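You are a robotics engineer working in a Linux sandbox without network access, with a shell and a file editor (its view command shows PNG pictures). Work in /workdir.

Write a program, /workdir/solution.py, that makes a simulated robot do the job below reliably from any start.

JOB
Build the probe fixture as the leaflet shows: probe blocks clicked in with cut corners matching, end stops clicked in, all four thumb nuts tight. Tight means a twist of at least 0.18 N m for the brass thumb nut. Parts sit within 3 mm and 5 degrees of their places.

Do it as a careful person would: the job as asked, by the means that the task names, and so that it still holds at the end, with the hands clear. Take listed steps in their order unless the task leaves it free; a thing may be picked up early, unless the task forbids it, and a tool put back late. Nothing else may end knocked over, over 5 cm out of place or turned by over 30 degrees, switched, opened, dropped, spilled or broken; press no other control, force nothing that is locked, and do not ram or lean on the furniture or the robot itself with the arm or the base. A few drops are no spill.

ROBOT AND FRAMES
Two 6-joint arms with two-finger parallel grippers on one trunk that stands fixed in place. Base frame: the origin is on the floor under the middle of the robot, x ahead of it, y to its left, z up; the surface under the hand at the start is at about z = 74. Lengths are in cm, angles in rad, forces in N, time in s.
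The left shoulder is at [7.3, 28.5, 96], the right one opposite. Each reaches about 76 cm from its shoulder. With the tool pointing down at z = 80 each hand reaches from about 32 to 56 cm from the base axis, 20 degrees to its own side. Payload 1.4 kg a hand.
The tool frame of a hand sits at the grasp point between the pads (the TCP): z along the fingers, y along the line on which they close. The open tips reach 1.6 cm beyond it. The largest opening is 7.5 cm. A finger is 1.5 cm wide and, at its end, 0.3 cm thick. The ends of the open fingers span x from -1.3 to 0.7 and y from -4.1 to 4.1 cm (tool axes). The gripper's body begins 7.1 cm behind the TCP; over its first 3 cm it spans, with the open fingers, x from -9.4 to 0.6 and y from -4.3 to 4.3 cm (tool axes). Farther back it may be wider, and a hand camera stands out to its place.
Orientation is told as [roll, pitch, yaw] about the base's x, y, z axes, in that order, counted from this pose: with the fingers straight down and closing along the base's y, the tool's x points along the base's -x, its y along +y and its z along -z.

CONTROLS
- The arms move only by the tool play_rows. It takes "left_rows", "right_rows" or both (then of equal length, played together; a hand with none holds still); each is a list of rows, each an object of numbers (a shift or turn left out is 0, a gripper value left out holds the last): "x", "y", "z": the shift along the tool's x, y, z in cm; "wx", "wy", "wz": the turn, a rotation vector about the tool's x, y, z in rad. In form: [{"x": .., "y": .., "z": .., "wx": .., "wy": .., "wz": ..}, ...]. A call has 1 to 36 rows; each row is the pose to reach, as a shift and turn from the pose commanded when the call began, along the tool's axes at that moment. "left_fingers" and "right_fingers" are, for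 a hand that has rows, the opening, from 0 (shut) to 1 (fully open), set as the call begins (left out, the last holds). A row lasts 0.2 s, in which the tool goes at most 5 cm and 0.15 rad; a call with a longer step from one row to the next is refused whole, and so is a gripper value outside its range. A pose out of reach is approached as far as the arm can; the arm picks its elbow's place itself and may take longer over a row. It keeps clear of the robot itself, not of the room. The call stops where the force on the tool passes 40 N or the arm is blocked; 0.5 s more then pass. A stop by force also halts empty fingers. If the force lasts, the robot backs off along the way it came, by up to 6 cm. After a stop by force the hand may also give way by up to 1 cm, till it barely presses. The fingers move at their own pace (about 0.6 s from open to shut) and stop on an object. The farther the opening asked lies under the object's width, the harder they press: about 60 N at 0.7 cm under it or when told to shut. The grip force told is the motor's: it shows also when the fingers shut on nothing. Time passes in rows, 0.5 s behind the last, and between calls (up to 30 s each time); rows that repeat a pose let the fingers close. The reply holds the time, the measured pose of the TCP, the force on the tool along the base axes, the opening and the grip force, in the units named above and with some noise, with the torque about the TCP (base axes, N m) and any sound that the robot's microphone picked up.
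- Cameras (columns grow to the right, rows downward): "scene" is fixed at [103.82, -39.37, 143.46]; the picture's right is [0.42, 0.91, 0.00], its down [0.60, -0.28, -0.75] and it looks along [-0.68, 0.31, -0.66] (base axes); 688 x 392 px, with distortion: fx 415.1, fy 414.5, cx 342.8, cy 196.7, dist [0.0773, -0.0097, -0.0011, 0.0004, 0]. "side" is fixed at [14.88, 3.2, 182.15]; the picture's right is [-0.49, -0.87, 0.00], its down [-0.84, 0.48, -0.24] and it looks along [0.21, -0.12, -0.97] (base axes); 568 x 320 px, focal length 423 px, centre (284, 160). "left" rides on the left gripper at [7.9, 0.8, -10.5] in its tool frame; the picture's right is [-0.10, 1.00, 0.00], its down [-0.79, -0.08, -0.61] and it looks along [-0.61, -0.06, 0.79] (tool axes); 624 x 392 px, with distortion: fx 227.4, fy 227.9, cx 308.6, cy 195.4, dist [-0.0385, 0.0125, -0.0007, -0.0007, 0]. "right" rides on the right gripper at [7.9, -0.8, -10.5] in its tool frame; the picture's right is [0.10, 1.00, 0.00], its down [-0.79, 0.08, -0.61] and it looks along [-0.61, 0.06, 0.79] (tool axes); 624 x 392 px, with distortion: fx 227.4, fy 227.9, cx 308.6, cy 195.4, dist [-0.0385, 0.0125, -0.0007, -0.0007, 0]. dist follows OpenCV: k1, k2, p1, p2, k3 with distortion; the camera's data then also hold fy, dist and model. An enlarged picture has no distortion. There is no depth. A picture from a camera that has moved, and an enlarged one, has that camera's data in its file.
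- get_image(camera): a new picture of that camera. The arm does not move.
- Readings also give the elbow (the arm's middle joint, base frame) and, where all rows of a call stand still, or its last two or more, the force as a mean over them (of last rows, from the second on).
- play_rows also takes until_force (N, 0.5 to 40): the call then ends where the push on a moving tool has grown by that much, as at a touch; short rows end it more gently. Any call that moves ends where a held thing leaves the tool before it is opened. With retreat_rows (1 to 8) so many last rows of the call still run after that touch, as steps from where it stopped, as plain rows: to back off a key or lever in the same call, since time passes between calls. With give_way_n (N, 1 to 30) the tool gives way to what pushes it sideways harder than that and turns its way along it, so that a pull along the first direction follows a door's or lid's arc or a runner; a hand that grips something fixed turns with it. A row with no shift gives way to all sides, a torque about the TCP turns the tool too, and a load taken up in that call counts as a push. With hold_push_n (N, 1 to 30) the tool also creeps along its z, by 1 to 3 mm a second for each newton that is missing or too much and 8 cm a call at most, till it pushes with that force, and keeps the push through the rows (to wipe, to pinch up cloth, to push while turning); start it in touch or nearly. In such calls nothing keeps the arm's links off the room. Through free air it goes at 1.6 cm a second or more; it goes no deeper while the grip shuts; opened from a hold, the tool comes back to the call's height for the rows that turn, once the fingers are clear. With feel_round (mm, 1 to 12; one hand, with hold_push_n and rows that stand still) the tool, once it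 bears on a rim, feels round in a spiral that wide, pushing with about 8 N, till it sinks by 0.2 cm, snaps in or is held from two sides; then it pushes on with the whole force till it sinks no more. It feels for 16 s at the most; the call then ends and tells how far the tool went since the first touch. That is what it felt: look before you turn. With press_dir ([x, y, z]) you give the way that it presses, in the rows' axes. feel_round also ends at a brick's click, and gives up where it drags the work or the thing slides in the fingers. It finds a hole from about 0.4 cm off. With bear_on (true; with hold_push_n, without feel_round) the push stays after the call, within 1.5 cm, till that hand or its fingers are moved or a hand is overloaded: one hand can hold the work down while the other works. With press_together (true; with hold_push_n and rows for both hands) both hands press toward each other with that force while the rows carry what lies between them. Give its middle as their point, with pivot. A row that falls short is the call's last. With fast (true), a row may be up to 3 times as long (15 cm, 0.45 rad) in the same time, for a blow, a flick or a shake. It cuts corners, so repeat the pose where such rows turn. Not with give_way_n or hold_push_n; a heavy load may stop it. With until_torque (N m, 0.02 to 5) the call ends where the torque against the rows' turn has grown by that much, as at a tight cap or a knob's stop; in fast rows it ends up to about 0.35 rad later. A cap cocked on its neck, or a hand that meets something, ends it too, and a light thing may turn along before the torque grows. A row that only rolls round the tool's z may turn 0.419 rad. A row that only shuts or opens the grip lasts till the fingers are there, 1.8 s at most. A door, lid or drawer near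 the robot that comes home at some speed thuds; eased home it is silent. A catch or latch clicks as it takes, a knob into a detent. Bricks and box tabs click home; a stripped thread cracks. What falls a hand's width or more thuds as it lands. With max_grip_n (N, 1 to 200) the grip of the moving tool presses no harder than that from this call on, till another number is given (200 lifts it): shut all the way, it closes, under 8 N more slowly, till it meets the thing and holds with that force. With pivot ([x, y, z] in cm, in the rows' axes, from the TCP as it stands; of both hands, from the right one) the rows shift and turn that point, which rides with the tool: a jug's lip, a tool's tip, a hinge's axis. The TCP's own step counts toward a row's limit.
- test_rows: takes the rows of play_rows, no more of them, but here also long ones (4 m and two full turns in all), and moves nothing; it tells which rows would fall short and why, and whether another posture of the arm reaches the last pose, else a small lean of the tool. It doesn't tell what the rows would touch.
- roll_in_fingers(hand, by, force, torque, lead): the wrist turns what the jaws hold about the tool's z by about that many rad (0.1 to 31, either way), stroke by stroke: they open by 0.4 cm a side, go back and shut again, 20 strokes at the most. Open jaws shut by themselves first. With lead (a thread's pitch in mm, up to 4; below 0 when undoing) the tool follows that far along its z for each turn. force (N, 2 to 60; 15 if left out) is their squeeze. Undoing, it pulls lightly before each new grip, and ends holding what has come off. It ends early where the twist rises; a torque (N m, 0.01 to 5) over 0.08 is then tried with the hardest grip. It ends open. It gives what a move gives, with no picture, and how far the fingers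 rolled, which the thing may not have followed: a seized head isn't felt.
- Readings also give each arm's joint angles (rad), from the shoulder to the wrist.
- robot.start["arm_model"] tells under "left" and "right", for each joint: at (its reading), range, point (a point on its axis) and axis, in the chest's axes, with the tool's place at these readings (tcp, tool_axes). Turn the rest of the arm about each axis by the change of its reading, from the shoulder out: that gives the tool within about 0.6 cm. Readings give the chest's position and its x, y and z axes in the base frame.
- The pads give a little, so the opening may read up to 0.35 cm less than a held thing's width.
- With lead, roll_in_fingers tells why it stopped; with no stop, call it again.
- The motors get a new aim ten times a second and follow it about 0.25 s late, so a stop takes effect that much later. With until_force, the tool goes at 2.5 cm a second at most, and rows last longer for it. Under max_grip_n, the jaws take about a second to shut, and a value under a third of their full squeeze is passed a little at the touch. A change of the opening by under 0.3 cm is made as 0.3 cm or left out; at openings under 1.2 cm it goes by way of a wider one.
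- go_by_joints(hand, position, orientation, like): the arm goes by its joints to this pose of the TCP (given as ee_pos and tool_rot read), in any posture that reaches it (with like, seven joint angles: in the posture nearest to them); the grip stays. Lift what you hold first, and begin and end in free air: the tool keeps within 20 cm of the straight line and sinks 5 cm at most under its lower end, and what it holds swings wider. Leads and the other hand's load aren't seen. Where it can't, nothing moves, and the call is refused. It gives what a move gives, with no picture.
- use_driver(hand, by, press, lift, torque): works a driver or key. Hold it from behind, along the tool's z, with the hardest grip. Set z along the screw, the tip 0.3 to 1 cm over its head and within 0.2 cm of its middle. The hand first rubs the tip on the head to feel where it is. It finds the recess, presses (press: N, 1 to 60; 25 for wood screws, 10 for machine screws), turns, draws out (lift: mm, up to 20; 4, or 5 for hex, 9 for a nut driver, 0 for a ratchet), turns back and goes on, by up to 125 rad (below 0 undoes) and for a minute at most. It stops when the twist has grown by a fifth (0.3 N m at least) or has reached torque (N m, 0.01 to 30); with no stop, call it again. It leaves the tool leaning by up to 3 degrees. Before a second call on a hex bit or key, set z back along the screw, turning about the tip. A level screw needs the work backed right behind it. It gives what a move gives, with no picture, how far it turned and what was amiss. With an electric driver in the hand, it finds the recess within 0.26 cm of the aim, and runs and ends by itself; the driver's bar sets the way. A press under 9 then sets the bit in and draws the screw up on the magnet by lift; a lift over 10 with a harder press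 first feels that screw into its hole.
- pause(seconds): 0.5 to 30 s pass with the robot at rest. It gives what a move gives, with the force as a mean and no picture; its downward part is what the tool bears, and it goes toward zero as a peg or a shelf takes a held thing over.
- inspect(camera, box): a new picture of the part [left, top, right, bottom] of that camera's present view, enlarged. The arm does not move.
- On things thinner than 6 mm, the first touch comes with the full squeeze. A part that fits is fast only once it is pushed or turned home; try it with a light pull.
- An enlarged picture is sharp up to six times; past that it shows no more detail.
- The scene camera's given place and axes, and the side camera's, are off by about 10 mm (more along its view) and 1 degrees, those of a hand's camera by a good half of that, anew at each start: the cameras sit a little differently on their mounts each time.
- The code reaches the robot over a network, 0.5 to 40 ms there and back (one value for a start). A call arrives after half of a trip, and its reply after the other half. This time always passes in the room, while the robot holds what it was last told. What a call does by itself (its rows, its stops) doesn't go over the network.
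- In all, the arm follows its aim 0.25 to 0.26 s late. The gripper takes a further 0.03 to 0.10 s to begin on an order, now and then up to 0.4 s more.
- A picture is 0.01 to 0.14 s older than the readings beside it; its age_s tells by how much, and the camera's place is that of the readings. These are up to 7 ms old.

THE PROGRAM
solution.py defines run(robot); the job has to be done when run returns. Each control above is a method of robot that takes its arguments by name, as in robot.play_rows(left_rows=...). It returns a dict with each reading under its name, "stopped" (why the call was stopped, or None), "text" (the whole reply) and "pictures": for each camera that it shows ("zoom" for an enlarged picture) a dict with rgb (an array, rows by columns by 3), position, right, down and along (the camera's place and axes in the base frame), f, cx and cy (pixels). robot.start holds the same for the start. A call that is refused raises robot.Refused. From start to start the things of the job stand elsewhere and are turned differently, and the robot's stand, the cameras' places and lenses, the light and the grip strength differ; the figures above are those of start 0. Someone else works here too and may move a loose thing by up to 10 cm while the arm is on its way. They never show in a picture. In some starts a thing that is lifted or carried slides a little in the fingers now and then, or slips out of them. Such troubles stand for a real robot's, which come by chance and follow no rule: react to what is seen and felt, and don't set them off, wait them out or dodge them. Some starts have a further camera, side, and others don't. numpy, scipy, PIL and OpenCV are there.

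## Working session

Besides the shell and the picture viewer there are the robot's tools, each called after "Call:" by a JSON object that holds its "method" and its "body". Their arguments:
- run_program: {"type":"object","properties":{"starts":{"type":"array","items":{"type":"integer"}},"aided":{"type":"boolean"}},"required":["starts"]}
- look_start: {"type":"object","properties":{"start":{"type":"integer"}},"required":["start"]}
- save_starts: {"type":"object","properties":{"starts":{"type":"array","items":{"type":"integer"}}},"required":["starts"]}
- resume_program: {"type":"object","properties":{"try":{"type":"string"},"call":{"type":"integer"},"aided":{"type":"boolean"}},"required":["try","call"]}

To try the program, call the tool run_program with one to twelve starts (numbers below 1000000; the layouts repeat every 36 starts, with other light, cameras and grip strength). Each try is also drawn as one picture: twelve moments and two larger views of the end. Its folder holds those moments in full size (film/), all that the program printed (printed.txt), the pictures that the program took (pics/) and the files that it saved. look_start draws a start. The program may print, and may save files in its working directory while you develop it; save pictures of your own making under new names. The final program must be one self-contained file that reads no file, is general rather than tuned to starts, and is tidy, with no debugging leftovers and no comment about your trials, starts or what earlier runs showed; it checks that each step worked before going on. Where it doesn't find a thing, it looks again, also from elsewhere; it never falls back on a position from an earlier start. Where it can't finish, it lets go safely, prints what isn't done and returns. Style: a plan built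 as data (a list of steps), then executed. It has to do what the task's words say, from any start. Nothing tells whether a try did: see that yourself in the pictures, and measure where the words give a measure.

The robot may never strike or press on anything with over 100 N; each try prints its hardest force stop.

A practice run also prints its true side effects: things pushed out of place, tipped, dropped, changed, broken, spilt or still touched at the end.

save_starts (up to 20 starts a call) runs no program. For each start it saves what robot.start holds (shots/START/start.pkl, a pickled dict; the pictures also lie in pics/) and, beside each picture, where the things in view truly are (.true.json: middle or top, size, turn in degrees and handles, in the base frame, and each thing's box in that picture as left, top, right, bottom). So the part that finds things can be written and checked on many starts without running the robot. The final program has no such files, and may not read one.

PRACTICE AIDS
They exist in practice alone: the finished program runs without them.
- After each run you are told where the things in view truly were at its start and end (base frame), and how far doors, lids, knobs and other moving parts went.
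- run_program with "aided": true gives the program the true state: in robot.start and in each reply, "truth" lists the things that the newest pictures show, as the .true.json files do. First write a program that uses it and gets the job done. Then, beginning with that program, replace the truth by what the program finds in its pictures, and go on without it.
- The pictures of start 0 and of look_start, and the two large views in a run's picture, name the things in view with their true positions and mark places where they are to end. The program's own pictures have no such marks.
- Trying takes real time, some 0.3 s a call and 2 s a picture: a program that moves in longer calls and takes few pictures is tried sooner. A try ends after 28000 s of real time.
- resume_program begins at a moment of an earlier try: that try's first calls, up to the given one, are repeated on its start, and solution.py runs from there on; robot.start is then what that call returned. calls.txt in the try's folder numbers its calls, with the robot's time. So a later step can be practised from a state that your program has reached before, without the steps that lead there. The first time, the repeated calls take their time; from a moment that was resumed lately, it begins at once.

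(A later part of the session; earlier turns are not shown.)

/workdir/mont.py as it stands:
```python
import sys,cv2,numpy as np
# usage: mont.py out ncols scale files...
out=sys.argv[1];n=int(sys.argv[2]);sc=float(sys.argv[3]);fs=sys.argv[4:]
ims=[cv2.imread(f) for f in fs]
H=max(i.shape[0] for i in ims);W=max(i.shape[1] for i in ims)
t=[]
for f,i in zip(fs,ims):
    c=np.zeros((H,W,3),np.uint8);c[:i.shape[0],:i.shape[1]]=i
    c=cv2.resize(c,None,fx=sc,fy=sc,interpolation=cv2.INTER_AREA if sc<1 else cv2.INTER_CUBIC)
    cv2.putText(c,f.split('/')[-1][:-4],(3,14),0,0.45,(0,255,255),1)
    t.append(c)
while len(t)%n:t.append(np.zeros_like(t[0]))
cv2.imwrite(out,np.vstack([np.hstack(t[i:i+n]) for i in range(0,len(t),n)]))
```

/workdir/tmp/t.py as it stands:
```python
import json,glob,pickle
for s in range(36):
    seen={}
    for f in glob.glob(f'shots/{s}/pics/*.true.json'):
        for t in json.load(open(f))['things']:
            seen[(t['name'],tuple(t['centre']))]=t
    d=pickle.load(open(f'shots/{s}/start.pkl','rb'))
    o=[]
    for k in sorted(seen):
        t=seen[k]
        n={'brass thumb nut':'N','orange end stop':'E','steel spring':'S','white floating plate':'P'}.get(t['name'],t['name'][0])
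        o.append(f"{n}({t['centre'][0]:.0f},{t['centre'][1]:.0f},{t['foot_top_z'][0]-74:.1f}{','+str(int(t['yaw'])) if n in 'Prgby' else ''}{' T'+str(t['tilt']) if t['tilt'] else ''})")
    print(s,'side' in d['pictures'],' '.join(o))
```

Call:
{"method": "run_program", "body": {"starts": [0]}}

```text
start 0: the program ran to its end; ended at 15 s after 23 calls; force stops 0; side effects: none; picture: runs/005_start0/film.png
truly, at the start (base frame, cm): white floating plate middle [39.6, 25.0, 75.3], turned -63.0 degrees; steel spring middle [62.4, -28.6, 75.3], turned -47.0 degrees; steel spring middle [34.8, -46.9, 75.3], turned -90.0 degrees; steel spring middle [27.0, -29.8, 75.3], turned -58.0 degrees; steel spring middle [29.6, -7.1, 75.3], turned 8.0 degrees; red probe block middle [51.4, -29.9, 76.3], turned -88.0 degrees; yellow probe block middle [26.4, -14.2, 75.5], turned -8.0 degrees; blue probe block middle [51.2, -24.4, 76.3], turned -88.0 degrees; green probe block middle [63.9, -33.4, 75.5], turned -159.0 degrees; brass thumb nut middle [36.3, -17.7, 75.7], turned -98.0 degrees; orange end stop middle [45.3, -19.1, 75.8], turned -88.0 degrees; brass thumb nut middle [35.0, -24.8, 75.7], turned -88.0 degrees; orange end stop middle [45.4, -24.6, 75.8], turned -88.0 degrees; brass thumb nut middle [38.3, -29.9, 75.7], turned -40.0 degrees; orange end stop middle [45.6, -30.1, 75.8], turned -88.0 degrees; brass thumb nut middle [41.3, -50.2, 75.0], turned -41.0 degrees
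truly, at the end (base frame, cm): white floating plate middle [39.6, 25.0, 75.3], turned -63.0 degrees; steel spring middle [62.4, -28.6, 75.3], turned -47.0 degrees; steel spring middle [34.8, -46.9, 75.3], turned -90.0 degrees; steel spring middle [27.0, -29.8, 75.3], turned -58.0 degrees; steel spring middle [29.6, -7.1, 75.3], turned 8.0 degrees; red probe block middle [51.4, -29.9, 76.3], turned -88.0 degrees; yellow probe block middle [26.4, -14.2, 75.5], turned -8.0 degrees; blue probe block middle [51.2, -24.4, 76.3], turned -88.0 degrees; green probe block middle [63.9, -33.4, 75.5], turned -159.0 degrees; brass thumb nut middle [36.3, -17.7, 75.7], turned -98.0 degrees; orange end stop middle [45.3, -19.1, 75.8], turned -88.0 degrees; brass thumb nut middle [35.0, -24.8, 75.7], turned -88.0 degrees; orange end stop middle [45.4, -24.6, 75.8], turned -88.0 degrees; brass thumb nut middle [38.3, -29.9, 75.7], turned -40.0 degrees; orange end stop middle [45.6, -30.1, 75.8], turned -88.0 degrees; brass thumb nut middle [41.3, -50.2, 75.0], turned -41.0 degrees
6.0
[38.24, -28.47, 90.59] [0.007, -0.007, -0.002] [1.1, 0.9, 0.6] 6.8
[38.2, -28.64, 90.62] [0.006, -0.007, -0.002] [-3.1, 0.5, 0.1] 7.5
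[38.22, -28.88, 90.6] [0.006, -0.007, -0.002] [-0.9, 0.4, 0.2] 8.2
[38.19, -29.03, 90.65] [0.005, -0.005, -0.002] [0.0, 0.4, -0.7] 8.9
[38.1, -29.07, 90.66] [0.005, -0.002, -0.002] [-0.1, 0.7, -0.7] 9.7
[38.12, -29.09, 90.83] [0.005, -0.002, 0.0] [-1.3, 0.9, -2.1] 10.4
[38.14, -29.1, 90.96] [0.005, 0.0, -0.002] [-1.1, -0.1, -1.1] 11.1
[38.1, -29.1, 91.07] [0.005, 0.003, 0.0] [-1.1, -0.2, -0.9] 11.9
## img 13.53 ['stopped', 'text', 'taken', 'pictures'] ['right']
taken
## joints 1.26 ['stopped', 'text', 't', 'chest position', 'chest axes', 'pictures'] []
t: 12.8
right_ee_pos: [45.01, -25.02, 84.98]
right_tool_rot: [0.007, -0.003, 0.0]
right_force: [-4.4, -0.5, 0.5]
right_wrist_torque: [0.0, 0.0, 0.04]
right_gripper_width: 7.49
right_gripper_force: 0.0
right_joint angles: [0.112, 0.716, 0.0, 1.372, 1.049, 1.566, 0.112]
right_elbow: [25.21, -27.8, 115.89]
## fing 1.38 ['stopped', 'text', 't', 'chest position', 'chest axes', 'pictures'] []
t: 14.0
right_ee_pos: [45.03, -25.07, 85.02]
right_tool_rot: [0.003, -0.003, 0.002]
right_force: [-0.3, 0.5, 0.1]
right_mean force: [-2.08, -0.55, -0.15]
right_wrist_torque: [-0.01, 0.01, 0.02]
right_gripper_width: 0.0
right_gripper_force: 42.4
right_joint angles: [0.112, 0.716, 0.0, 1.37, 1.051, 1.567, 0.11]
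right_elbow: [25.21, -27.8, 115.89]
right joints allow a turn about the tool's z of: [1.92, -2.269]
## img 0.62 ['stopped', 'text', 'taken', 'pictures'] ['right']
taken
## ins 0.51 ['stopped', 'text', '3.86 times; it has an f, cx and cy of its own', 'pictures'] ['zoom']
3.86 times; it has an f, cx and cy of its own
## fing 1.16 ['stopped', 'text', 't', 'chest position', 'chest axes', 'pictures'] []
t: 15.0
right_ee_pos: [44.95, -25.04, 85.03]
right_tool_rot: [0.0, -0.001, 0.0]
right_force: [0.2, 0.4, -0.5]
right_mean force: [-0.41, -0.26, -0.11]
right_wrist_torque: [0.0, 0.0, 0.01]
right_gripper_width: 3.0
right_gripper_force: 0.2
right_joint angles: [0.113, 0.716, 0.0, 1.37, 1.054, 1.571, 0.113]
right_elbow: [25.21, -27.8, 115.89]
right joints allow a turn about the tool's z of: [1.92, -2.269]
## ins 0.55 ['stopped', 'text', '3.86 times; it has an f, cx and cy of its own', 'pictures'] ['zoom']
3.86 times; it has an f, cx and cy of its own
## ins 0.63 ['stopped', 'text', '2.29 times; it has an f, cx and cy of its own', 'pictures'] ['zoom']
2.29 times; it has an f, cx and cy of its own
```

Call:
{"method": "save_starts", "body": {"starts": [38,39,43,46,52,58,62,1000,1001,5002,77777,123456]}}

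```text
shots/38: start.pkl, pics/000_scene.true.json, pics/000_right.true.json, pics/000_left.true.json, pics/000_side.true.json
shots/39: start.pkl, pics/000_scene.true.json, pics/000_right.true.json, pics/000_left.true.json, pics/000_side.true.json
shots/43: start.pkl, pics/000_scene.true.json, pics/000_right.true.json, pics/000_left.true.json, pics/000_side.true.json
shots/46: start.pkl, pics/000_scene.true.json, pics/000_right.true.json, pics/000_left.true.json, pics/000_side.true.json
shots/52: start.pkl, pics/000_scene.true.json, pics/000_right.true.json, pics/000_left.true.json, pics/000_side.true.json
shots/58: start.pkl, pics/000_scene.true.json, pics/000_right.true.json, pics/000_left.true.json, pics/000_side.true.json
shots/62: start.pkl, pics/000_scene.true.json, pics/000_right.true.json, pics/000_left.true.json, pics/000_side.true.json
shots/1000: start.pkl, pics/000_scene.true.json, pics/000_right.true.json, pics/000_left.true.json, pics/000_side.true.json
shots/1001: start.pkl, pics/000_scene.true.json, pics/000_right.true.json, pics/000_left.true.json, pics/000_side.true.json
shots/5002: start.pkl, pics/000_scene.true.json, pics/000_right.true.json, pics/000_left.true.json, pics/000_side.true.json
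shots/77777: start.pkl, pics/000_scene.true.json, pics/000_right.true.json, pics/000_left.true.json, pics/000_side.true.json
shots/123456: start.pkl, pics/000_scene.true.json, pics/000_right.true.json, pics/000_left.true.json, pics/000_side.true.json
```

```bash
cd /workdir; head -60 runs/005_start0/printed.txt; sed -i 's/for s in range(36)/for s in [38, 39, 43, 46, 52, 58, 62, 1000, 1001, 5002, 77777, 123456]/; s/print(s,/print(s,s%36,/' tmp/t.py; python3 tmp/t.py; ls runs/005_start0/pics; python3 mont.py tmp/a.png 2 1.2 runs/005_start0/pics/00[2-9]*.png
```

```text
/workdir/runs/005_start0 ['.link', 'solution.py', 'printed.txt', 'pics']
## test 0.24 ['stopped', 'text', 'pictures'] []
right hand would fall short: row 1 (row 1: joint 4 at its end (1 is at the shoulder); short by 16.3 cm and 0.0 rad; no clear posture reaches the last pose from here)
## rows 2.12 ['stopped', 'text', 't', 'chest position', 'chest axes', 'pictures'] []
t: 1.6
right_ee_pos: [37.34, -28.35, 90.55]
right_tool_rot: [0.005, -0.001, -0.002]
right_force: [-3.8, -0.4, -0.8]
right_wrist_torque: [0.04, 0.01, -0.06]
right_gripper_width: 7.49
right_gripper_force: 0.0
right_joint angles: [0.044, 0.36, 0.0, 1.696, 1.084, 1.566, 0.045]
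right_elbow: [17.31, -29.52, 120.69]
right joints allow a turn about the tool's z of: [2.094, -2.094]
## pause 1.59 ['stopped', 'text', 't', 'chest position', 'chest axes', 'pictures'] []
t: 3.1
right_ee_pos: [37.34, -28.35, 90.56]
right_tool_rot: [0.005, -0.001, -0.002]
right_force: [-0.7, 0.3, -0.4]
right_mean force: [-1.39, 0.17, -0.27]
right_wrist_torque: [0.0, 0.0, -0.04]
right_gripper_width: 7.49
right_gripper_force: 0.1
right_joint angles: [0.044, 0.36, 0.0, 1.696, 1.084, 1.566, 0.045]
right_elbow: [17.31, -29.52, 120.69]
[37.51, -28.31, 90.59] [0.005, -0.003, -0.002] [-0.8, 0.6, -0.2] 3.8
[37.8, -28.31, 90.54] [0.007, -0.005, -0.002] [-2.0, 0.4, -0.6] 4.6
[37.88, -28.3, 90.57] [0.007, -0.005, -0.002] [-2.4, 0.0, -0.3] 5.3
[38.19, -28.3, 90.61] [0.007, -0.005, -0.002] [-2.2, 0.0, -0.8] 6.0
[38.24, -28.47, 90.59] [0.007, -0.007, -0.002] [1.1, 0.9, 0.6] 6.8
[38.2, -28.64, 90.62] [0.006, -0.007, -0.002] [-3.1, 0.5, 0.1] 7.5
[38.22, -28.88, 90.6] [0.006, -0.007, -0.002] [-0.9, 0.4, 0.2] 8.2
[38.19, -29.03, 90.65] [0.005, -0.005, -0.002] [0.0, 0.4, -0.7] 8.9
[38.1, -29.07, 90.66] [0.005, -0.002, -0.002] [-0.1, 0.7, -0.7] 9.7
[38.12, -29.09, 90.83] [0.005, -0.002, 0.0] [-1.3, 0.9, -2.1] 10.4
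[38.14, -29.1, 90.96] [0.005, 0.0, -0.002] [-1.1, -0.1, -1.1] 11.1
[38.1, -29.1, 91.07] [0.005, 0.003, 0.0] [-1.1, -0.2, -0.9] 11.9
## img 13.53 ['stopped', 'text', 'taken', 'pictures'] ['right']
taken
## joints 1.26 ['stopped', 'text', 't', 'chest position', 'chest axes', 'pictures'] []
t: 12.8
right_ee_pos: [45.01, -25.02, 84.98]
right_tool_rot: [0.007, -0.003, 0.0]
right_force: [-4.4, -0.5, 0.5]
right_wrist_torque: [0.0, 0.0, 0.04]
right_gripper_width: 7.49
right_gripper_force: 0.0
right_joint angles: [0.112, 0.716, 0.0, 1.372, 1.049, 1.566, 0.112]
right_elbow: [25.21, -27.8, 115.89]
## fing 1.38 ['stopped', 'text', 't', 'chest position', 'chest axes', 'pictures'] []
t: 14.0
right_ee_pos: [45.03, -25.07, 85.02]
right_tool_rot: [0.003, -0.003, 0.002]
right_force: [-0.3, 0.5, 0.1]
right_mean force: [-2.08, -0.55, -0.15]
right_wrist_torque: [-0.01, 0.01, 0.02]
right_gripper_width: 0.0
right_gripper_force: 42.4
right_joint angles: [0.112, 0.716, 0.0, 1.37, 1.051, 1.567, 0.11]
right_elbow: [25.21, -27.8, 115.89]
38 2 True b(51,-17,0.8,-90) N(26,-3,0.0) N(27,-30,0.0) N(35,-17,0.7) N(41,-24,0.7) g(44,-34,0.0,-2 T90) E(45,-22,0.8) E(45,-17,0.8) E(45,-11,0.8) r(51,-22,0.8,-90) S(26,-23,0.0) S(37,-34,0.0) S(59,-9,0.0) S(60,-18,0.0) P(44,39,0.0,81) y(33,6,0.0,-61)
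39 3 True b(47,-11,0.8,-92) N(23,-29,0.0) N(24,1,0.0) N(30,-16,0.7) N(36,-12,0.6 T6) g(40,-29,0.0,-113) E(41,-16,0.8) E(41,-11,0.8) E(41,-5,0.8) r(47,-17,0.8,-92) S(28,18,0.0) S(51,-12,-0.2 T90) S(52,16,0.0) S(59,-21,0.0) P(41,42,0.0,84) y(52,-3,0.0,-66)
43 7 True b(51,-32,0.8,-90) N(26,-45,0.0) N(27,-19,0.0) N(35,-32,0.7) N(40,-39,0.7) g(70,-41,0.0,-127) E(45,-24,0.7 T90) E(45,-37,0.8) E(45,-32,0.8) r(56,-38,-0.2,-20 T17) S(24,-38,0.0) S(27,-34,0.0) S(42,-22,-0.2 T90) S(60,-32,0.0) P(51,29,0.0,-51) y(53,-22,-0.1,-113 T16)
46 10 True b(56,-22,0.8,-90) N(36,4,0.0) N(40,-22,0.7) N(45,-26,0.6 T6) N(49,-48,0.0) g(68,-35,0.0,-160) E(50,-27,0.8) E(50,-22,0.8) E(50,-16,0.8) r(56,-27,0.8,-90) S(33,-4,0.0) S(44,-31,0.7) S(59,-44,0.0) S(63,-29,0.0) P(47,37,0.0,159) y(51,-10,-0.3,17 T53)
52 16 True b(56,-12,0.8,-90) N(40,-12,0.7) N(42,-18,0.7) N(46,-36,0.0) N(57,-1,-0.5 T90) g(44,-26,0.7,-93) E(50,-17,0.8) E(50,-12,0.8) E(51,-1,0.0 T90) r(56,-17,0.8,-90) S(32,-14,0.0) S(35,0,0.0) S(47,-3,0.7) S(70,-17,0.0) P(51,45,0.0,36) y(32,12,0.0,56)
58 22 True b(56,-22,0.8,-90) N(36,-2,0.0) N(40,-22,0.7) N(43,-27,0.7 T1) N(46,-37,-0.7 T60) g(56,-33,0.8,-90) E(50,-27,0.8) E(50,-22,0.8) E(50,-16,0.8) r(56,-27,0.8,-90) S(31,-17,0.0) S(35,11,0.0) S(48,-45,0.0) S(63,-30,0.0) P(43,33,0.0,99) y(55,-10,0.0,6 T90)
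62 26 True b(52,-17,0.8,-87) N(32,16,0.0) N(35,-18,0.7) N(36,-24,0.7) N(41,-34,-0.4 T90) g(50,-35,0.0,-16 T90) E(45,-12,0.8) E(46,-18,0.8) E(46,-23,0.8) r(52,-23,0.8,-87) S(26,-22,0.0) S(26,-4,0.0) S(60,-22,0.0) S(64,-22,0.0) P(43,44,0.0,-35) y(29,6,0.0,49)
1000 28 True b(46,-11,0.8,-86) N(21,1,0.0) N(30,-26,0.7) N(30,-12,0.7) N(30,-18,0.7) g(37,-35,0.0,171) E(40,-6,0.8) E(40,-11,0.8) E(41,-17,0.8) r(46,-16,0.8,-86) S(19,-6,0.0) S(36,-6,0.7) S(39,-31,0.0) S(65,-17,0.0) P(42,46,0.0,-177) y(26,14,0.0,145)
1001 29 True b(55,-26,0.8,-90) N(36,-40,0.7) N(39,-26,0.7) N(39,-32,0.7) N(63,-7,0.0) g(67,-42,0.0,22) E(49,-26,0.8) E(49,-21,0.8) E(49,-32,0.8) r(55,-32,0.8,-90) S(35,-11,0.0) S(42,-18,0.7) S(45,-44,0.0) S(52,-45,0.0) P(42,34,0.0,-11) y(37,-4,0.0,177)
5002 34 True b(55,-26,0.8,-92) N(31,-25,0.0) N(38,-32,0.7) N(39,-26,0.7) N(56,-49,0.0) g(63,-40,0.0,77) E(49,-32,0.8) E(49,-26,0.8) E(49,-21,0.8) r(55,-32,0.8,-92) S(32,-4,0.0) S(45,-22,0.7) S(62,-3,0.0) S(62,-34,0.0) P(50,27,0.0,-17) y(55,-21,0.8,-92)
77777 17 True b(56,-17,0.8,-90) N(40,-22,0.7) N(40,-17,0.7) N(40,-11,0.7) N(73,-29,0.0) g(42,-34,0.0,159) E(50,-22,0.8) E(50,-17,0.8) E(50,-11,0.8) r(56,-22,0.8,-90) S(32,11,0.0) S(32,-4,0.0) S(34,-16,0.0) S(65,-20,0.0) P(46,37,0.0,-47) y(49,-6,-0.1,-106 T17)
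123456 12 True b(61,-27,0.8,-90) N(45,-32,0.7) N(45,-27,0.7) N(55,-45,0.0) N(56,-17,0.0) g(71,-41,0.0,-175) E(55,-32,0.8) E(55,-27,0.8) E(55,-21,0.8) r(61,-32,0.8,-90) S(37,-25,0.0) S(38,-32,0.0) S(69,-34,0.0) S(71,-30,0.0) P(47,27,0.0,-154) y(41,-5,0.0,-137)
000_left.json
000_left.png
000_right.json
000_right.png
000_scene.json
000_scene.png
000_side.json
000_side.png
018_right.json
018_right.png
021_right.json
021_right.png
022_zoom.json
022_zoom.png
024_zoom.json
024_zoom.png
025_zoom.json
025_zoom.png[ WARN:0@0.007] global loadsave.cpp:275 findDecoder imread_('runs/005_start0/pics/00[2-9]*.png'): can't open/read file: check file path/integrity
Traceback (most recent call last):
  File "/workdir/mont.py", line 5, in <module>
    H=max(i.shape[0] for i in ims);W=max(i.shape[1] for i in ims)
  File "/workdir/mont.py", line 5, in <genexpr>
    H=max(i.shape[0] for i in ims);W=max(i.shape[1] for i in ims)
          ^^^^^^^
AttributeError: 'NoneType' object has no attribute 'shape'
```

View /workdir/tmp/a.png

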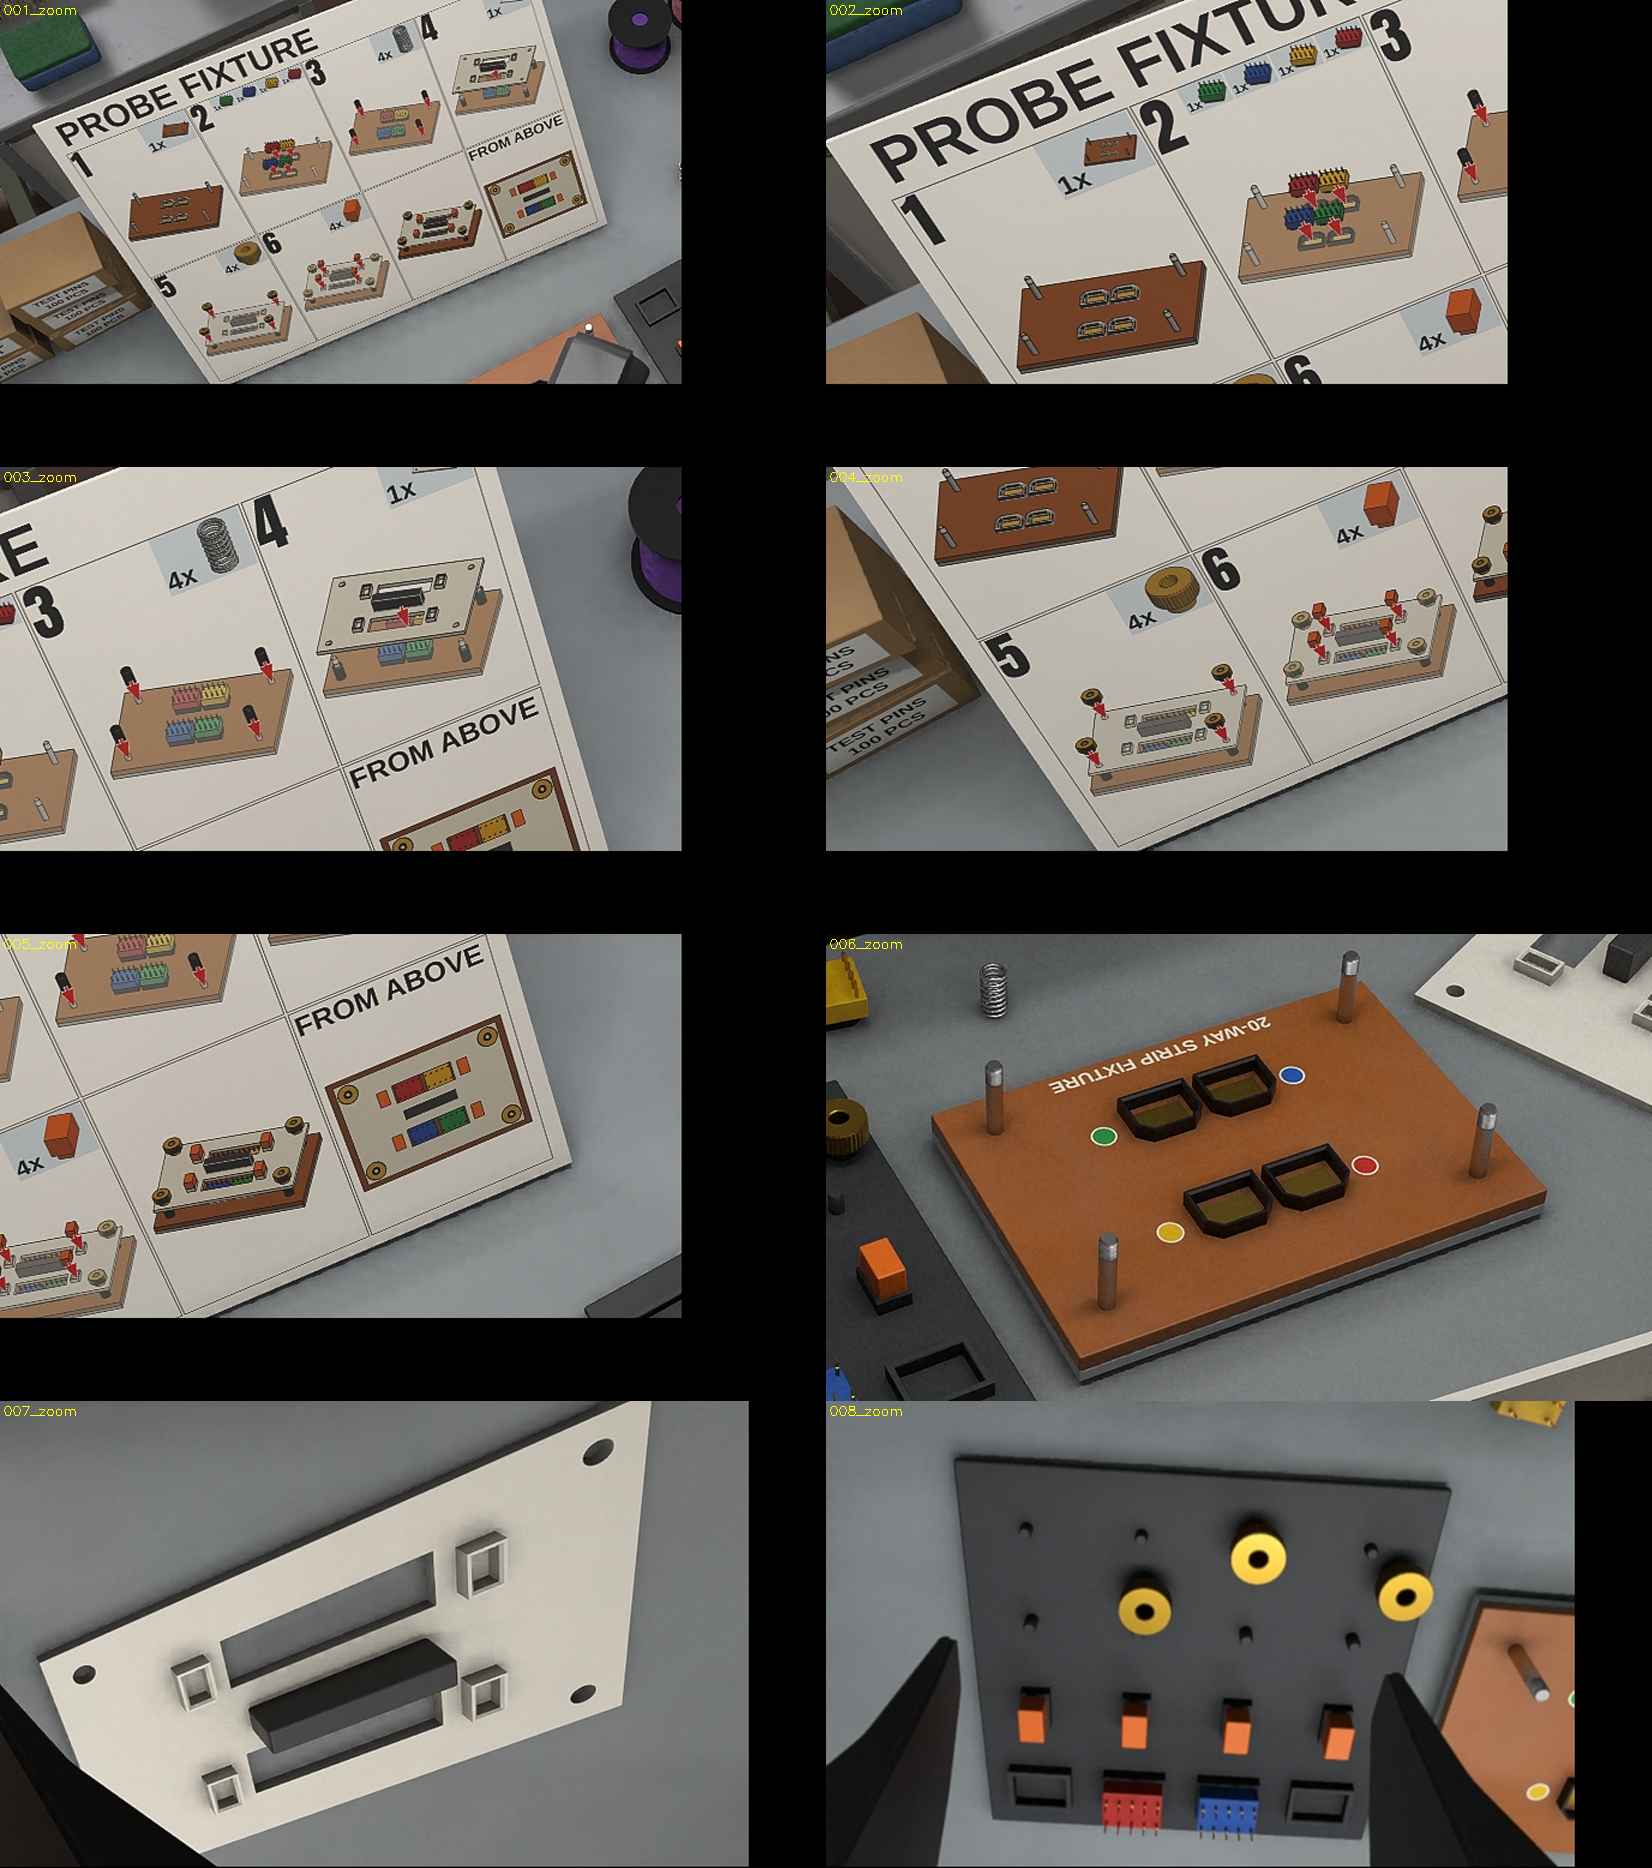

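```bash
cd /workdir; python3 mont.py tmp/a.png 2 1.2 runs/005_start0/pics/02*.png; cat runs/005_start0/pics/02[12]*.json; cat > tmp/c.py <<'E'
import pickle,numpy as np
np.set_printoptions(precision=3,suppress=True,linewidth=150)
for s in [0,1,2,3,4,38,39]:
    d=pickle.load(open(f'shots/{s}/start.pkl','rb'))
    for h in ['left','right']:
        p=d['pictures'][h]; m=d['arm_model'][h]
        R=np.array(m['tool_axes']).T
        print(s,h,R.T@(p['position']-np.array(d[h+'_ee_pos'])),R.T@p['right'],R.T@p['along'],p['f'],p['fy'],p['cx'],p['cy'],p['dist'],p['rgb'].shape, m['point'][0], d['chest position'])
E
python3 tmp/c.py
```

```text
{"position": [36.96, -25.95, 95.43], "right": [-0.0987, 0.9951, 0.0025], "down": [0.7848, 0.0763, 0.6151], "along": [0.6119, 0.0628, -0.7885], "f": 227.4, "cx": 308.6, "cy": 195.4, "fy": 227.9, "dist": [-0.0385, 0.0125, -0.0007, -0.0007, 0], "model": "radial", "age_s": 0.04}{"position": [36.96, -25.95, 95.43], "right": [-0.0987, 0.9951, 0.0025], "down": [0.7848, 0.0763, 0.6151], "along": [0.6119, 0.0628, -0.7885], "f": 878.6, "cx": 306.1, "cy": 254.0, "age_s": 0.027}0 left [  7.969   0.795 -10.533] [-0.097  0.995 -0.   ] [-0.609 -0.06   0.791] 227.4 227.9 308.6 195.4 [-0.038  0.013 -0.001 -0.001  0.   ] (392, 624, 3) [6.0, 30.0, -4.09] [0.01, 0.0, 96.0]
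0 right [  8.042  -0.822 -10.439] [0.097 0.995 0.   ] [-0.609  0.059  0.791] 227.4 227.9 308.6 195.4 [-0.038  0.013 -0.001 -0.001  0.   ] (392, 624, 3) [6.0, -30.0, -4.09] [0.01, 0.0, 96.0]
1 left [  7.932   0.864 -10.526] [-0.097  0.995  0.001] [-0.609 -0.06   0.791] 227.4 227.9 308.6 195.4 [-0.038  0.013 -0.001 -0.001  0.   ] (392, 624, 3) [6.0, 30.0, -4.09] [0.01, 0.0, 96.0]
1 right [  8.013  -0.741 -10.406] [0.097 0.995 0.   ] [-0.609  0.059  0.791] 227.4 227.9 308.6 195.4 [-0.038  0.013 -0.001 -0.001  0.   ] (392, 624, 3) [6.0, -30.0, -4.09] [0.01, 0.0, 96.0]
2 left [  7.811   0.767 -10.499] [-0.097  0.995  0.001] [-0.609 -0.06   0.791] 227.4 227.9 308.6 195.4 [-0.038  0.013 -0.001 -0.001  0.   ] (392, 624, 3) [6.0, 30.0, -4.09] [0.02, -0.0, 96.0]
2 right [  7.852  -0.696 -10.413] [0.098 0.995 0.001] [-0.609  0.059  0.791] 227.4 227.9 308.6 195.4 [-0.038  0.013 -0.001 -0.001  0.   ] (392, 624, 3) [6.0, -30.0, -4.09] [0.02, -0.0, 96.0]
3 left [  7.949   0.872 -10.53 ] [-0.097  0.995 -0.   ] [-0.609 -0.059  0.791] 227.4 227.9 308.6 195.4 [-0.038  0.013 -0.001 -0.001  0.   ] (392, 624, 3) [6.0, 30.0, -4.09] [0.0, 0.0, 96.0]
3 right [  8.023  -0.78  -10.405] [ 0.097  0.995 -0.   ] [-0.609  0.06   0.791] 227.4 227.9 308.6 195.4 [-0.038  0.013 -0.001 -0.001  0.   ] (392, 624, 3) [6.0, -30.0, -4.09] [0.0, 0.0, 96.0]
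4 left [  7.918   0.691 -10.502] [-0.097  0.995 -0.001] [-0.609 -0.058  0.791] 227.4 227.9 308.6 195.4 [-0.038  0.013 -0.001 -0.001  0.   ] (392, 624, 3) [6.0, 30.0, -4.09] [-0.02, 0.01, 96.0]
4 right [  7.821  -0.79  -10.428] [ 0.099  0.995 -0.001] [-0.609  0.061  0.791] 227.4 227.9 308.6 195.4 [-0.038  0.013 -0.001 -0.001  0.   ] (392, 624, 3) [6.0, -30.0, -4.09] [-0.02, 0.01, 96.0]
38 left [  8.02    0.859 -10.451] [-0.098  0.995 -0.   ] [-0.609 -0.06   0.791] 227.4 227.9 308.6 195.4 [-0.038  0.013 -0.001 -0.001  0.   ] (392, 624, 3) [6.0, 30.0, -4.09] [0.0, 0.01, 96.0]
38 right [  7.993  -0.741 -10.423] [ 0.097  0.995 -0.   ] [-0.609  0.059  0.791] 227.4 227.9 308.6 195.4 [-0.038  0.013 -0.001 -0.001  0.   ] (392, 624, 3) [6.0, -30.0, -4.09] [0.0, 0.01, 96.0]
39 left [  7.939   0.713 -10.533] [-0.099  0.995  0.002] [-0.61  -0.062  0.79 ] 227.4 227.9 308.6 195.4 [-0.038  0.013 -0.001 -0.001  0.   ] (392, 624, 3) [6.0, 30.0, -4.09] [-0.01, 0.0, 96.01]
39 right [  7.863  -0.843 -10.404] [0.096 0.995 0.002] [-0.61   0.057  0.791] 227.4 227.9 308.6 195.4 [-0.038  0.013 -0.001 -0.001  0.   ] (392, 624, 3) [6.0, -30.0, -4.09] [-0.01, 0.0, 96.01]
```

View /workdir/tmp/a.png

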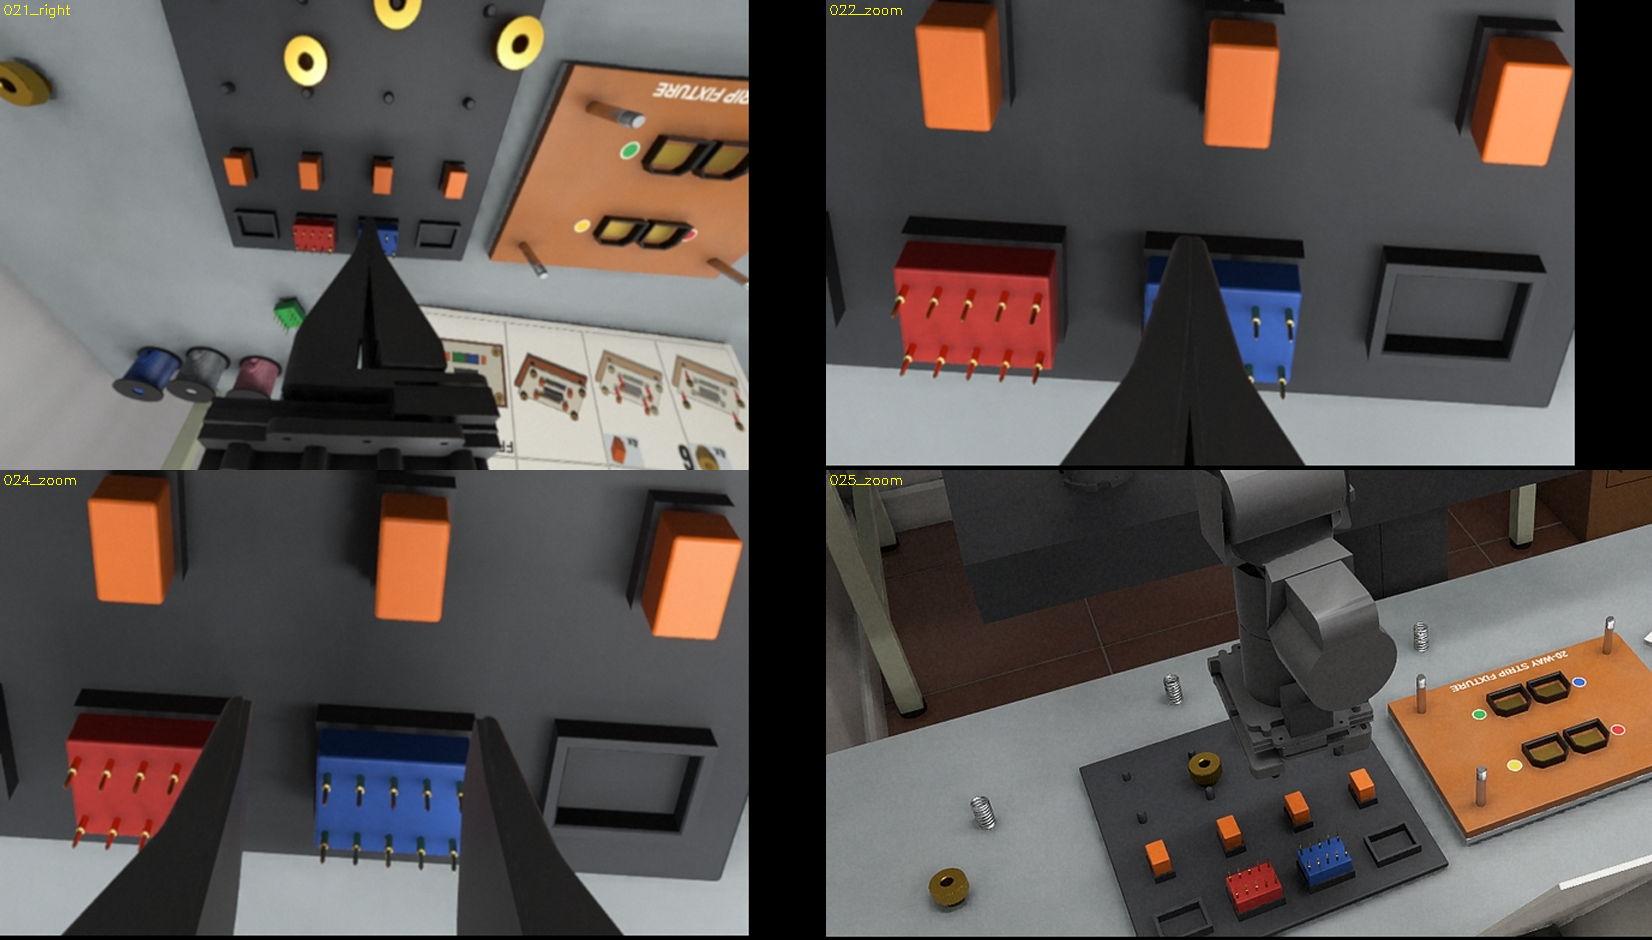

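```bash
mkdir -p /workdir/src /workdir/exp; cd /workdir; cat > src/k0.py <<'E'
import math
import numpy as np
import cv2
from scipy.spatial.transform import Rotation

DOWN = np.diag([-1.0, 1.0, -1.0])
UP = np.array([0.0, 0.0, 1.0])
def unit(v):
    v=np.asarray(v,float); return v/np.linalg.norm(v)
def rot(v):
    return cv2.Rodrigues(np.asarray(v,float).reshape(3,1))[0]
def rotvec(R):
    return Rotation.from_matrix(R).as_rotvec()
def rot_z(a):
    c,s=math.cos(a),math.sin(a); return np.array([[c,-s,0],[s,c,0],[0,0,1.0]])
def rot_y(a):
    c,s=math.cos(a),math.sin(a); return np.array([[c,0,s],[0,1.0,0],[-s,0,c]])
def rot_x(a):
    c,s=math.cos(a),math.sin(a); return np.array([[1.0,0,0],[0,c,-s],[0,s,c]])
def pose(R=None,p=(0,0,0)):
    T=np.eye(4)
    if R is not None:T[:3,:3]=R
    T[:3,3]=p; return T
def inv(T):
    return pose(T[:3,:3].T,-T[:3,:3].T@T[:3,3])
def apply(T,P):
    return np.asarray(P,float)@T[:3,:3].T+T[:3,3]
def read_pose(r,h):
    a=r[h+'_tool_rot']
    return pose(rot_z(a[2])@rot_y(a[1])@rot_x(a[0])@DOWN,r[h+'_ee_pos'])
def cam_pose(p):
    R=np.array([p['right'],p['down'],p['along']],float).T
    u,_,v=np.linalg.svd(R)
    return pose(u@v,p['position'])
UPPER,FORE,FORE_BEND,WRIST,TOOL_Z,TOOL_X,SHOULDER=26.4,25.224,0.24017,7.39,16.64,4.37,2.0
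LIM=np.array([[-2.58,3.02],[-1.536,2.059],[0.035,3.054],[-1.536,1.536],[0.035,3.107],[-2.059,2.059]])
def fk(q,base,s):
    """s=+1 right, -1 left"""
    A=rot_z(s*q[0])
    p=base+A[:,0]*SHOULDER
    pts=[base,p];ax=[s*UP,A[:,1],A[:,1],A[:,1]]
    p=p+UPPER*(A@rot_y(q[1]))[:,2];pts.append(p)
    p=p+FORE*(A@rot_y(q[1]+q[2]-FORE_BEND))[:,2];pts.append(p)
    B=A@rot_y(q[1]+q[2]+q[3])
    p=p+WRIST*B[:,2];pts+= [p,p]
    B=B@rot_x(s*(q[4]-math.pi/2))
    ax+=[s*B[:,0],s*B[:,2]]
    R=B@rot_z(s*q[5])
    return pose(R,p+R@np.array([TOOL_X,0,TOOL_Z])),np.array(pts),np.array(ax)
def ik(T,base,s):
    R=T[:3,:3];W=T[:3,3]-R@np.array([TOOL_X,0,TOOL_Z])-base
    th=math.atan2(W[1],W[0]);L=rot_z(th).T@R
    q5=-math.asin(max(-1,min(1,L[1,2])))
    pit=math.atan2(L[0,2],L[2,2])%(2*math.pi)
    M=(rot_y(pit)@rot_x(q5)).T@L
    q6=math.atan2(M[1,0],M[0,0])
    r=math.hypot(W[0],W[1])-SHOULDER-WRIST*math.sin(pit);z=W[2]-WRIST*math.cos(pit)
    d=math.hypot(r,z);c=(d*d-UPPER**2-FORE**2)/(2*UPPER*FORE)
    if abs(c)>1:return None
    e=math.acos(c)
    q2=math.atan2(r,z)-math.atan2(FORE*math.sin(e),UPPER+FORE*c)
    q3=e+FORE_BEND
    return np.array([s*th,q2,q3,pit-q2-q3,s*q5+math.pi/2,s*q6])
def margin(q):
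    if q is None:return -1
    return min((q-LIM[:,0]).min(),(LIM[:,1]-q).min(),q[2]-FORE_BEND-0.2)
E
cat > tmp/c.py <<'E'
import sys;sys.path.insert(0,'src')
from k0 import *
import pickle
np.set_printoptions(precision=4,suppress=True,linewidth=170)
for s in [0,1,2,3,4,38,39]:
    d=pickle.load(open(f'shots/{s}/start.pkl','rb'))
    for h,sg in [('left',-1),('right',1)]:
        p=d['pictures'][h]; m=d['arm_model'][h]
        q=np.array(m['at'])[[0,1,3,4,5,6]]
        base=np.array([6,-30*sg,0.])
        T,pts,ax=fk(q,base,sg)
        Tr=read_pose(d,h); C=inv(Tr)@cam_pose(p)
        print(s,h,T[:3,3]-m['tcp'],rotvec(T[:3,:3].T@np.array(m['tool_axes']).T),np.abs(ik(T,base,sg)-q).max().round(6),np.abs(ax-np.array(m['axis'])[[0,1,3,4,5,6]]).max().round(4),Tr[:3,3]-T[:3,3]-d['chest position'],C[:3,3],rotvec(C[:3,:3]))
E
python3 tmp/c.py
```

```text
0 left [0.0304 0.0008 0.0036] [-0.      0.0001  0.0001] 0.0 0.0001 [-0.0504  0.0192 -0.0136] [  7.9712   0.788  -10.532 ] [-0.4967 -0.5465  1.602 ]
0 right [ 0.0247 -0.0007 -0.0028] [-0.0001  0.     -0.0001] 0.0 0.0001 [-0.0347 -0.0093 -0.0072] [  8.0496  -0.8378 -10.4324] [-0.5343 -0.483   1.4151]
1 left [ 0.0315 -0.0028 -0.0022] [ 0.0001 -0.     -0.    ] 0.0 0.0001 [-0.0415  0.0028 -0.0078] [  7.9393   0.853  -10.5216] [-0.4967 -0.5471  1.6014]
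1 right [ 0.0305  0.0028 -0.003 ] [ 0.0001 -0.     -0.0001] 0.0 0.0001 [-0.0405 -0.0028  0.023 ] [  8.0192  -0.7372 -10.4015] [-0.5324 -0.4844  1.4147]
2 left [0.0335 0.0011 0.0025] [0.     0.0001 0.0001] 0.0 0.0001 [-0.0635  0.0089  0.0075] [  7.8065   0.77   -10.5013] [-0.495  -0.5473  1.6012]
2 right [ 0.0321 -0.0033 -0.001 ] [ 0.      0.     -0.0001] 0.0 0.0001 [-0.0421  0.0233  0.001 ] [  7.8498  -0.6924 -10.4146] [-0.5318 -0.4837  1.4144]
3 left [ 0.0299  0.0037 -0.0016] [-0. -0.  0.] 0.0 0.0001 [-0.0399 -0.0037 -0.0084] [  7.9514   0.8743 -10.5277] [-0.497  -0.5471  1.6027]
3 right [ 0.0301 -0.0029 -0.0006] [ 0.     -0.      0.0002] 0.0 0.0001 [-0.0401 -0.0071  0.0106] [  8.0325  -0.782  -10.398 ] [-0.5347 -0.4838  1.417 ]
4 left [ 0.0281 -0.004  -0.0036] [0.0001 0.     0.0001] 0.0 0.0001 [0.0019 0.014  0.0036] [  7.9116   0.6891 -10.5074] [-0.4968 -0.5457  1.6015]
4 right [ 0.0339  0.0033 -0.0013] [ 0.     -0.0001 -0.    ] 0.0 0.0001 [-0.0139 -0.0133 -0.0087] [  7.8191  -0.7839 -10.429 ] [-0.5343 -0.4826  1.4153]
38 left [ 0.0322  0.0013 -0.0056] [ 0.  0. -0.] 0.0 0.0001 [-0.0222 -0.0013  0.0056] [  8.0191   0.8573 -10.4514] [-0.4967 -0.5474  1.603 ]
38 right [ 0.0328  0.0001 -0.0025] [-0.0001  0.0001  0.    ] 0.0 0.0001 [-0.0428 -0.0001  0.0025] [  7.9879  -0.7312 -10.428 ] [-0.5323 -0.4842  1.4159]
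39 left [ 0.0313 -0.0056 -0.0028] [ 0.     -0.0001  0.    ] 0.0 0.0001 [-0.0113 -0.0044 -0.0072] [  7.9417   0.7354 -10.5289] [-0.4945 -0.5516  1.6025]
39 right [ 0.0285 -0.003   0.008 ] [-0.0001  0.      0.0001] 0.0 0.0001 [-0.0185  0.003  -0.008 ] [  7.8592  -0.85   -10.4057] [-0.5323 -0.4854  1.4157]
```

```bash
cd /workdir; sed -i 's/16.64,4.37,2.0/16.64,4.40,2.0/' src/k0.py; cat > exp/calib.py <<'E'
import pickle,time
class Hand:
    def __init__(s,robot,h):
        s.robot=robot;s.h=h;s.s=1 if h=='right' else -1
        st=robot.start
        s.base=np.array(st['chest position'])+np.array([6,-30*s.s,0.])
        s.cmd=read_pose(st,h);s.r=st
        s.C=inv(s.cmd)@cam_pose(st['pictures'][h])
    def goto(s,T,**kw):
        q0=ik(s.cmd,s.base,s.s);q1=ik(T,s.base,s.s)
        n=1
        while True:
            P=[fk(q0+(q1-q0)*(i/n),s.base,s.s)[0] for i in range(n+1)]
            D=[inv(a)@b for a,b in zip(P,P[1:])]
            if max(np.linalg.norm(d[:3,3]) for d in D)<4.6 and max(np.linalg.norm(rotvec(d[:3,:3])) for d in D)<0.14:break
            n+=1
        s.play(P[1:],**kw)
    def play(s,P,**kw):
        while P:
            rows=[]
            for T in P[:36]:
                d=inv(s.cmd)@T
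                rows.append(dict(zip(['x','y','z','wx','wy','wz'],map(float,[*d[:3,3],*rotvec(d[:3,:3])]))))
            s.r=s.robot.play_rows(**{s.h+'_rows':rows},**kw)
            s.cmd=P[:36][-1];P=P[36:]
            if s.r['stopped']:print('STOP',s.r['stopped'])
def undist(p,uv):
    K=np.array([[p['f'],0,p['cx']],[0,p.get('fy',p['f']),p['cy']],[0,0,1]])
    n=cv2.undistortPoints(np.array(uv,float).reshape(-1,1,2),K,np.array(p.get('dist',np.zeros(5)),float)).reshape(-1,2)
    return np.c_[n,np.ones(len(n))]
def find_base(p):
    hsv=cv2.cvtColor(p['rgb'],cv2.COLOR_RGB2HSV)
    m=((hsv[...,0]>6)&(hsv[...,0]<18)&(hsv[...,1]>120)&(hsv[...,2]>90)).astype(np.uint8)
    n,l,st,c=cv2.connectedComponentsWithStats(m)
    T=cam_pose(p);best=None
    for i in range(1,n):
        d=undist(p,[c[i]])[0]@T[:3,:3].T
        X=T[:3,3]+d*(75.3-T[2,3])/d[2]
        if 25<X[0]<65 and -20<X[1]<25 and (best is None or st[i,4]>best[0]):best=(st[i,4],X)
    return best[1]
def run(robot):
    B=find_base(robot.start['pictures']['scene']);print(B)
    H={h:Hand(robot,h) for h in ['left','right']}
    park={'left':pose(DOWN,[28,40,100]),'right':pose(DOWN,[28,-40,100])}
    H['left'].goto(park['left'])
    rng=np.random.default_rng(1)
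    data=[]
    for h,N in [('right',40),('left',24)]:
        a=H[h];L=[]
        while len(L)<N:
            th=rng.uniform(-1.7,1.7);tilt=rng.normal(0,0.35,2)
            R=rot([tilt[0],tilt[1],0])@rot_z(th)@DOWN
            dist=rng.uniform(20,36)
            d=unit([rng.uniform(-.6,.6),rng.uniform(-.5,-.2),1])*dist
            p=B-R@apply(a.C,d)
            T=pose(R,p);q=ik(T,a.base,a.s)
            if margin(q)<0.12 or p[2]<84 or p[0]>B[0]+6 or p[0]<20 or p[1]*a.s>22:continue
            if apply(T,[[-9.4,4,-7],[-9.4,-4,-7],[12,0,-10]])[:,2].min()<86 or apply(T,[[-9.4,4,-7],[-9.4,-4,-7],[12,0,-10],[-4,0,-24]])[:,0].max()>B[0]+14:continue
            L.append((q,T))
        while L:
            q0=ik(a.cmd,a.base,a.s)
            i=min(range(len(L)),key=lambda i:np.abs(L[i][0]-q0).max())
            q,T=L.pop(i)
            a.goto(T)
            p=robot.get_image(camera=h)['pictures'][h]
            data.append(dict(h=h,r={k:v for k,v in a.r.items() if k!='pictures'},cmd=T,pic=p,q0=q0))
        a.goto(park[h])
    pickle.dump(dict(start=robot.start,data=data,B=B),open('calib.pkl','wb'))
E
cat src/k0.py exp/calib.py > solution.py
```

```text
(no output)
```

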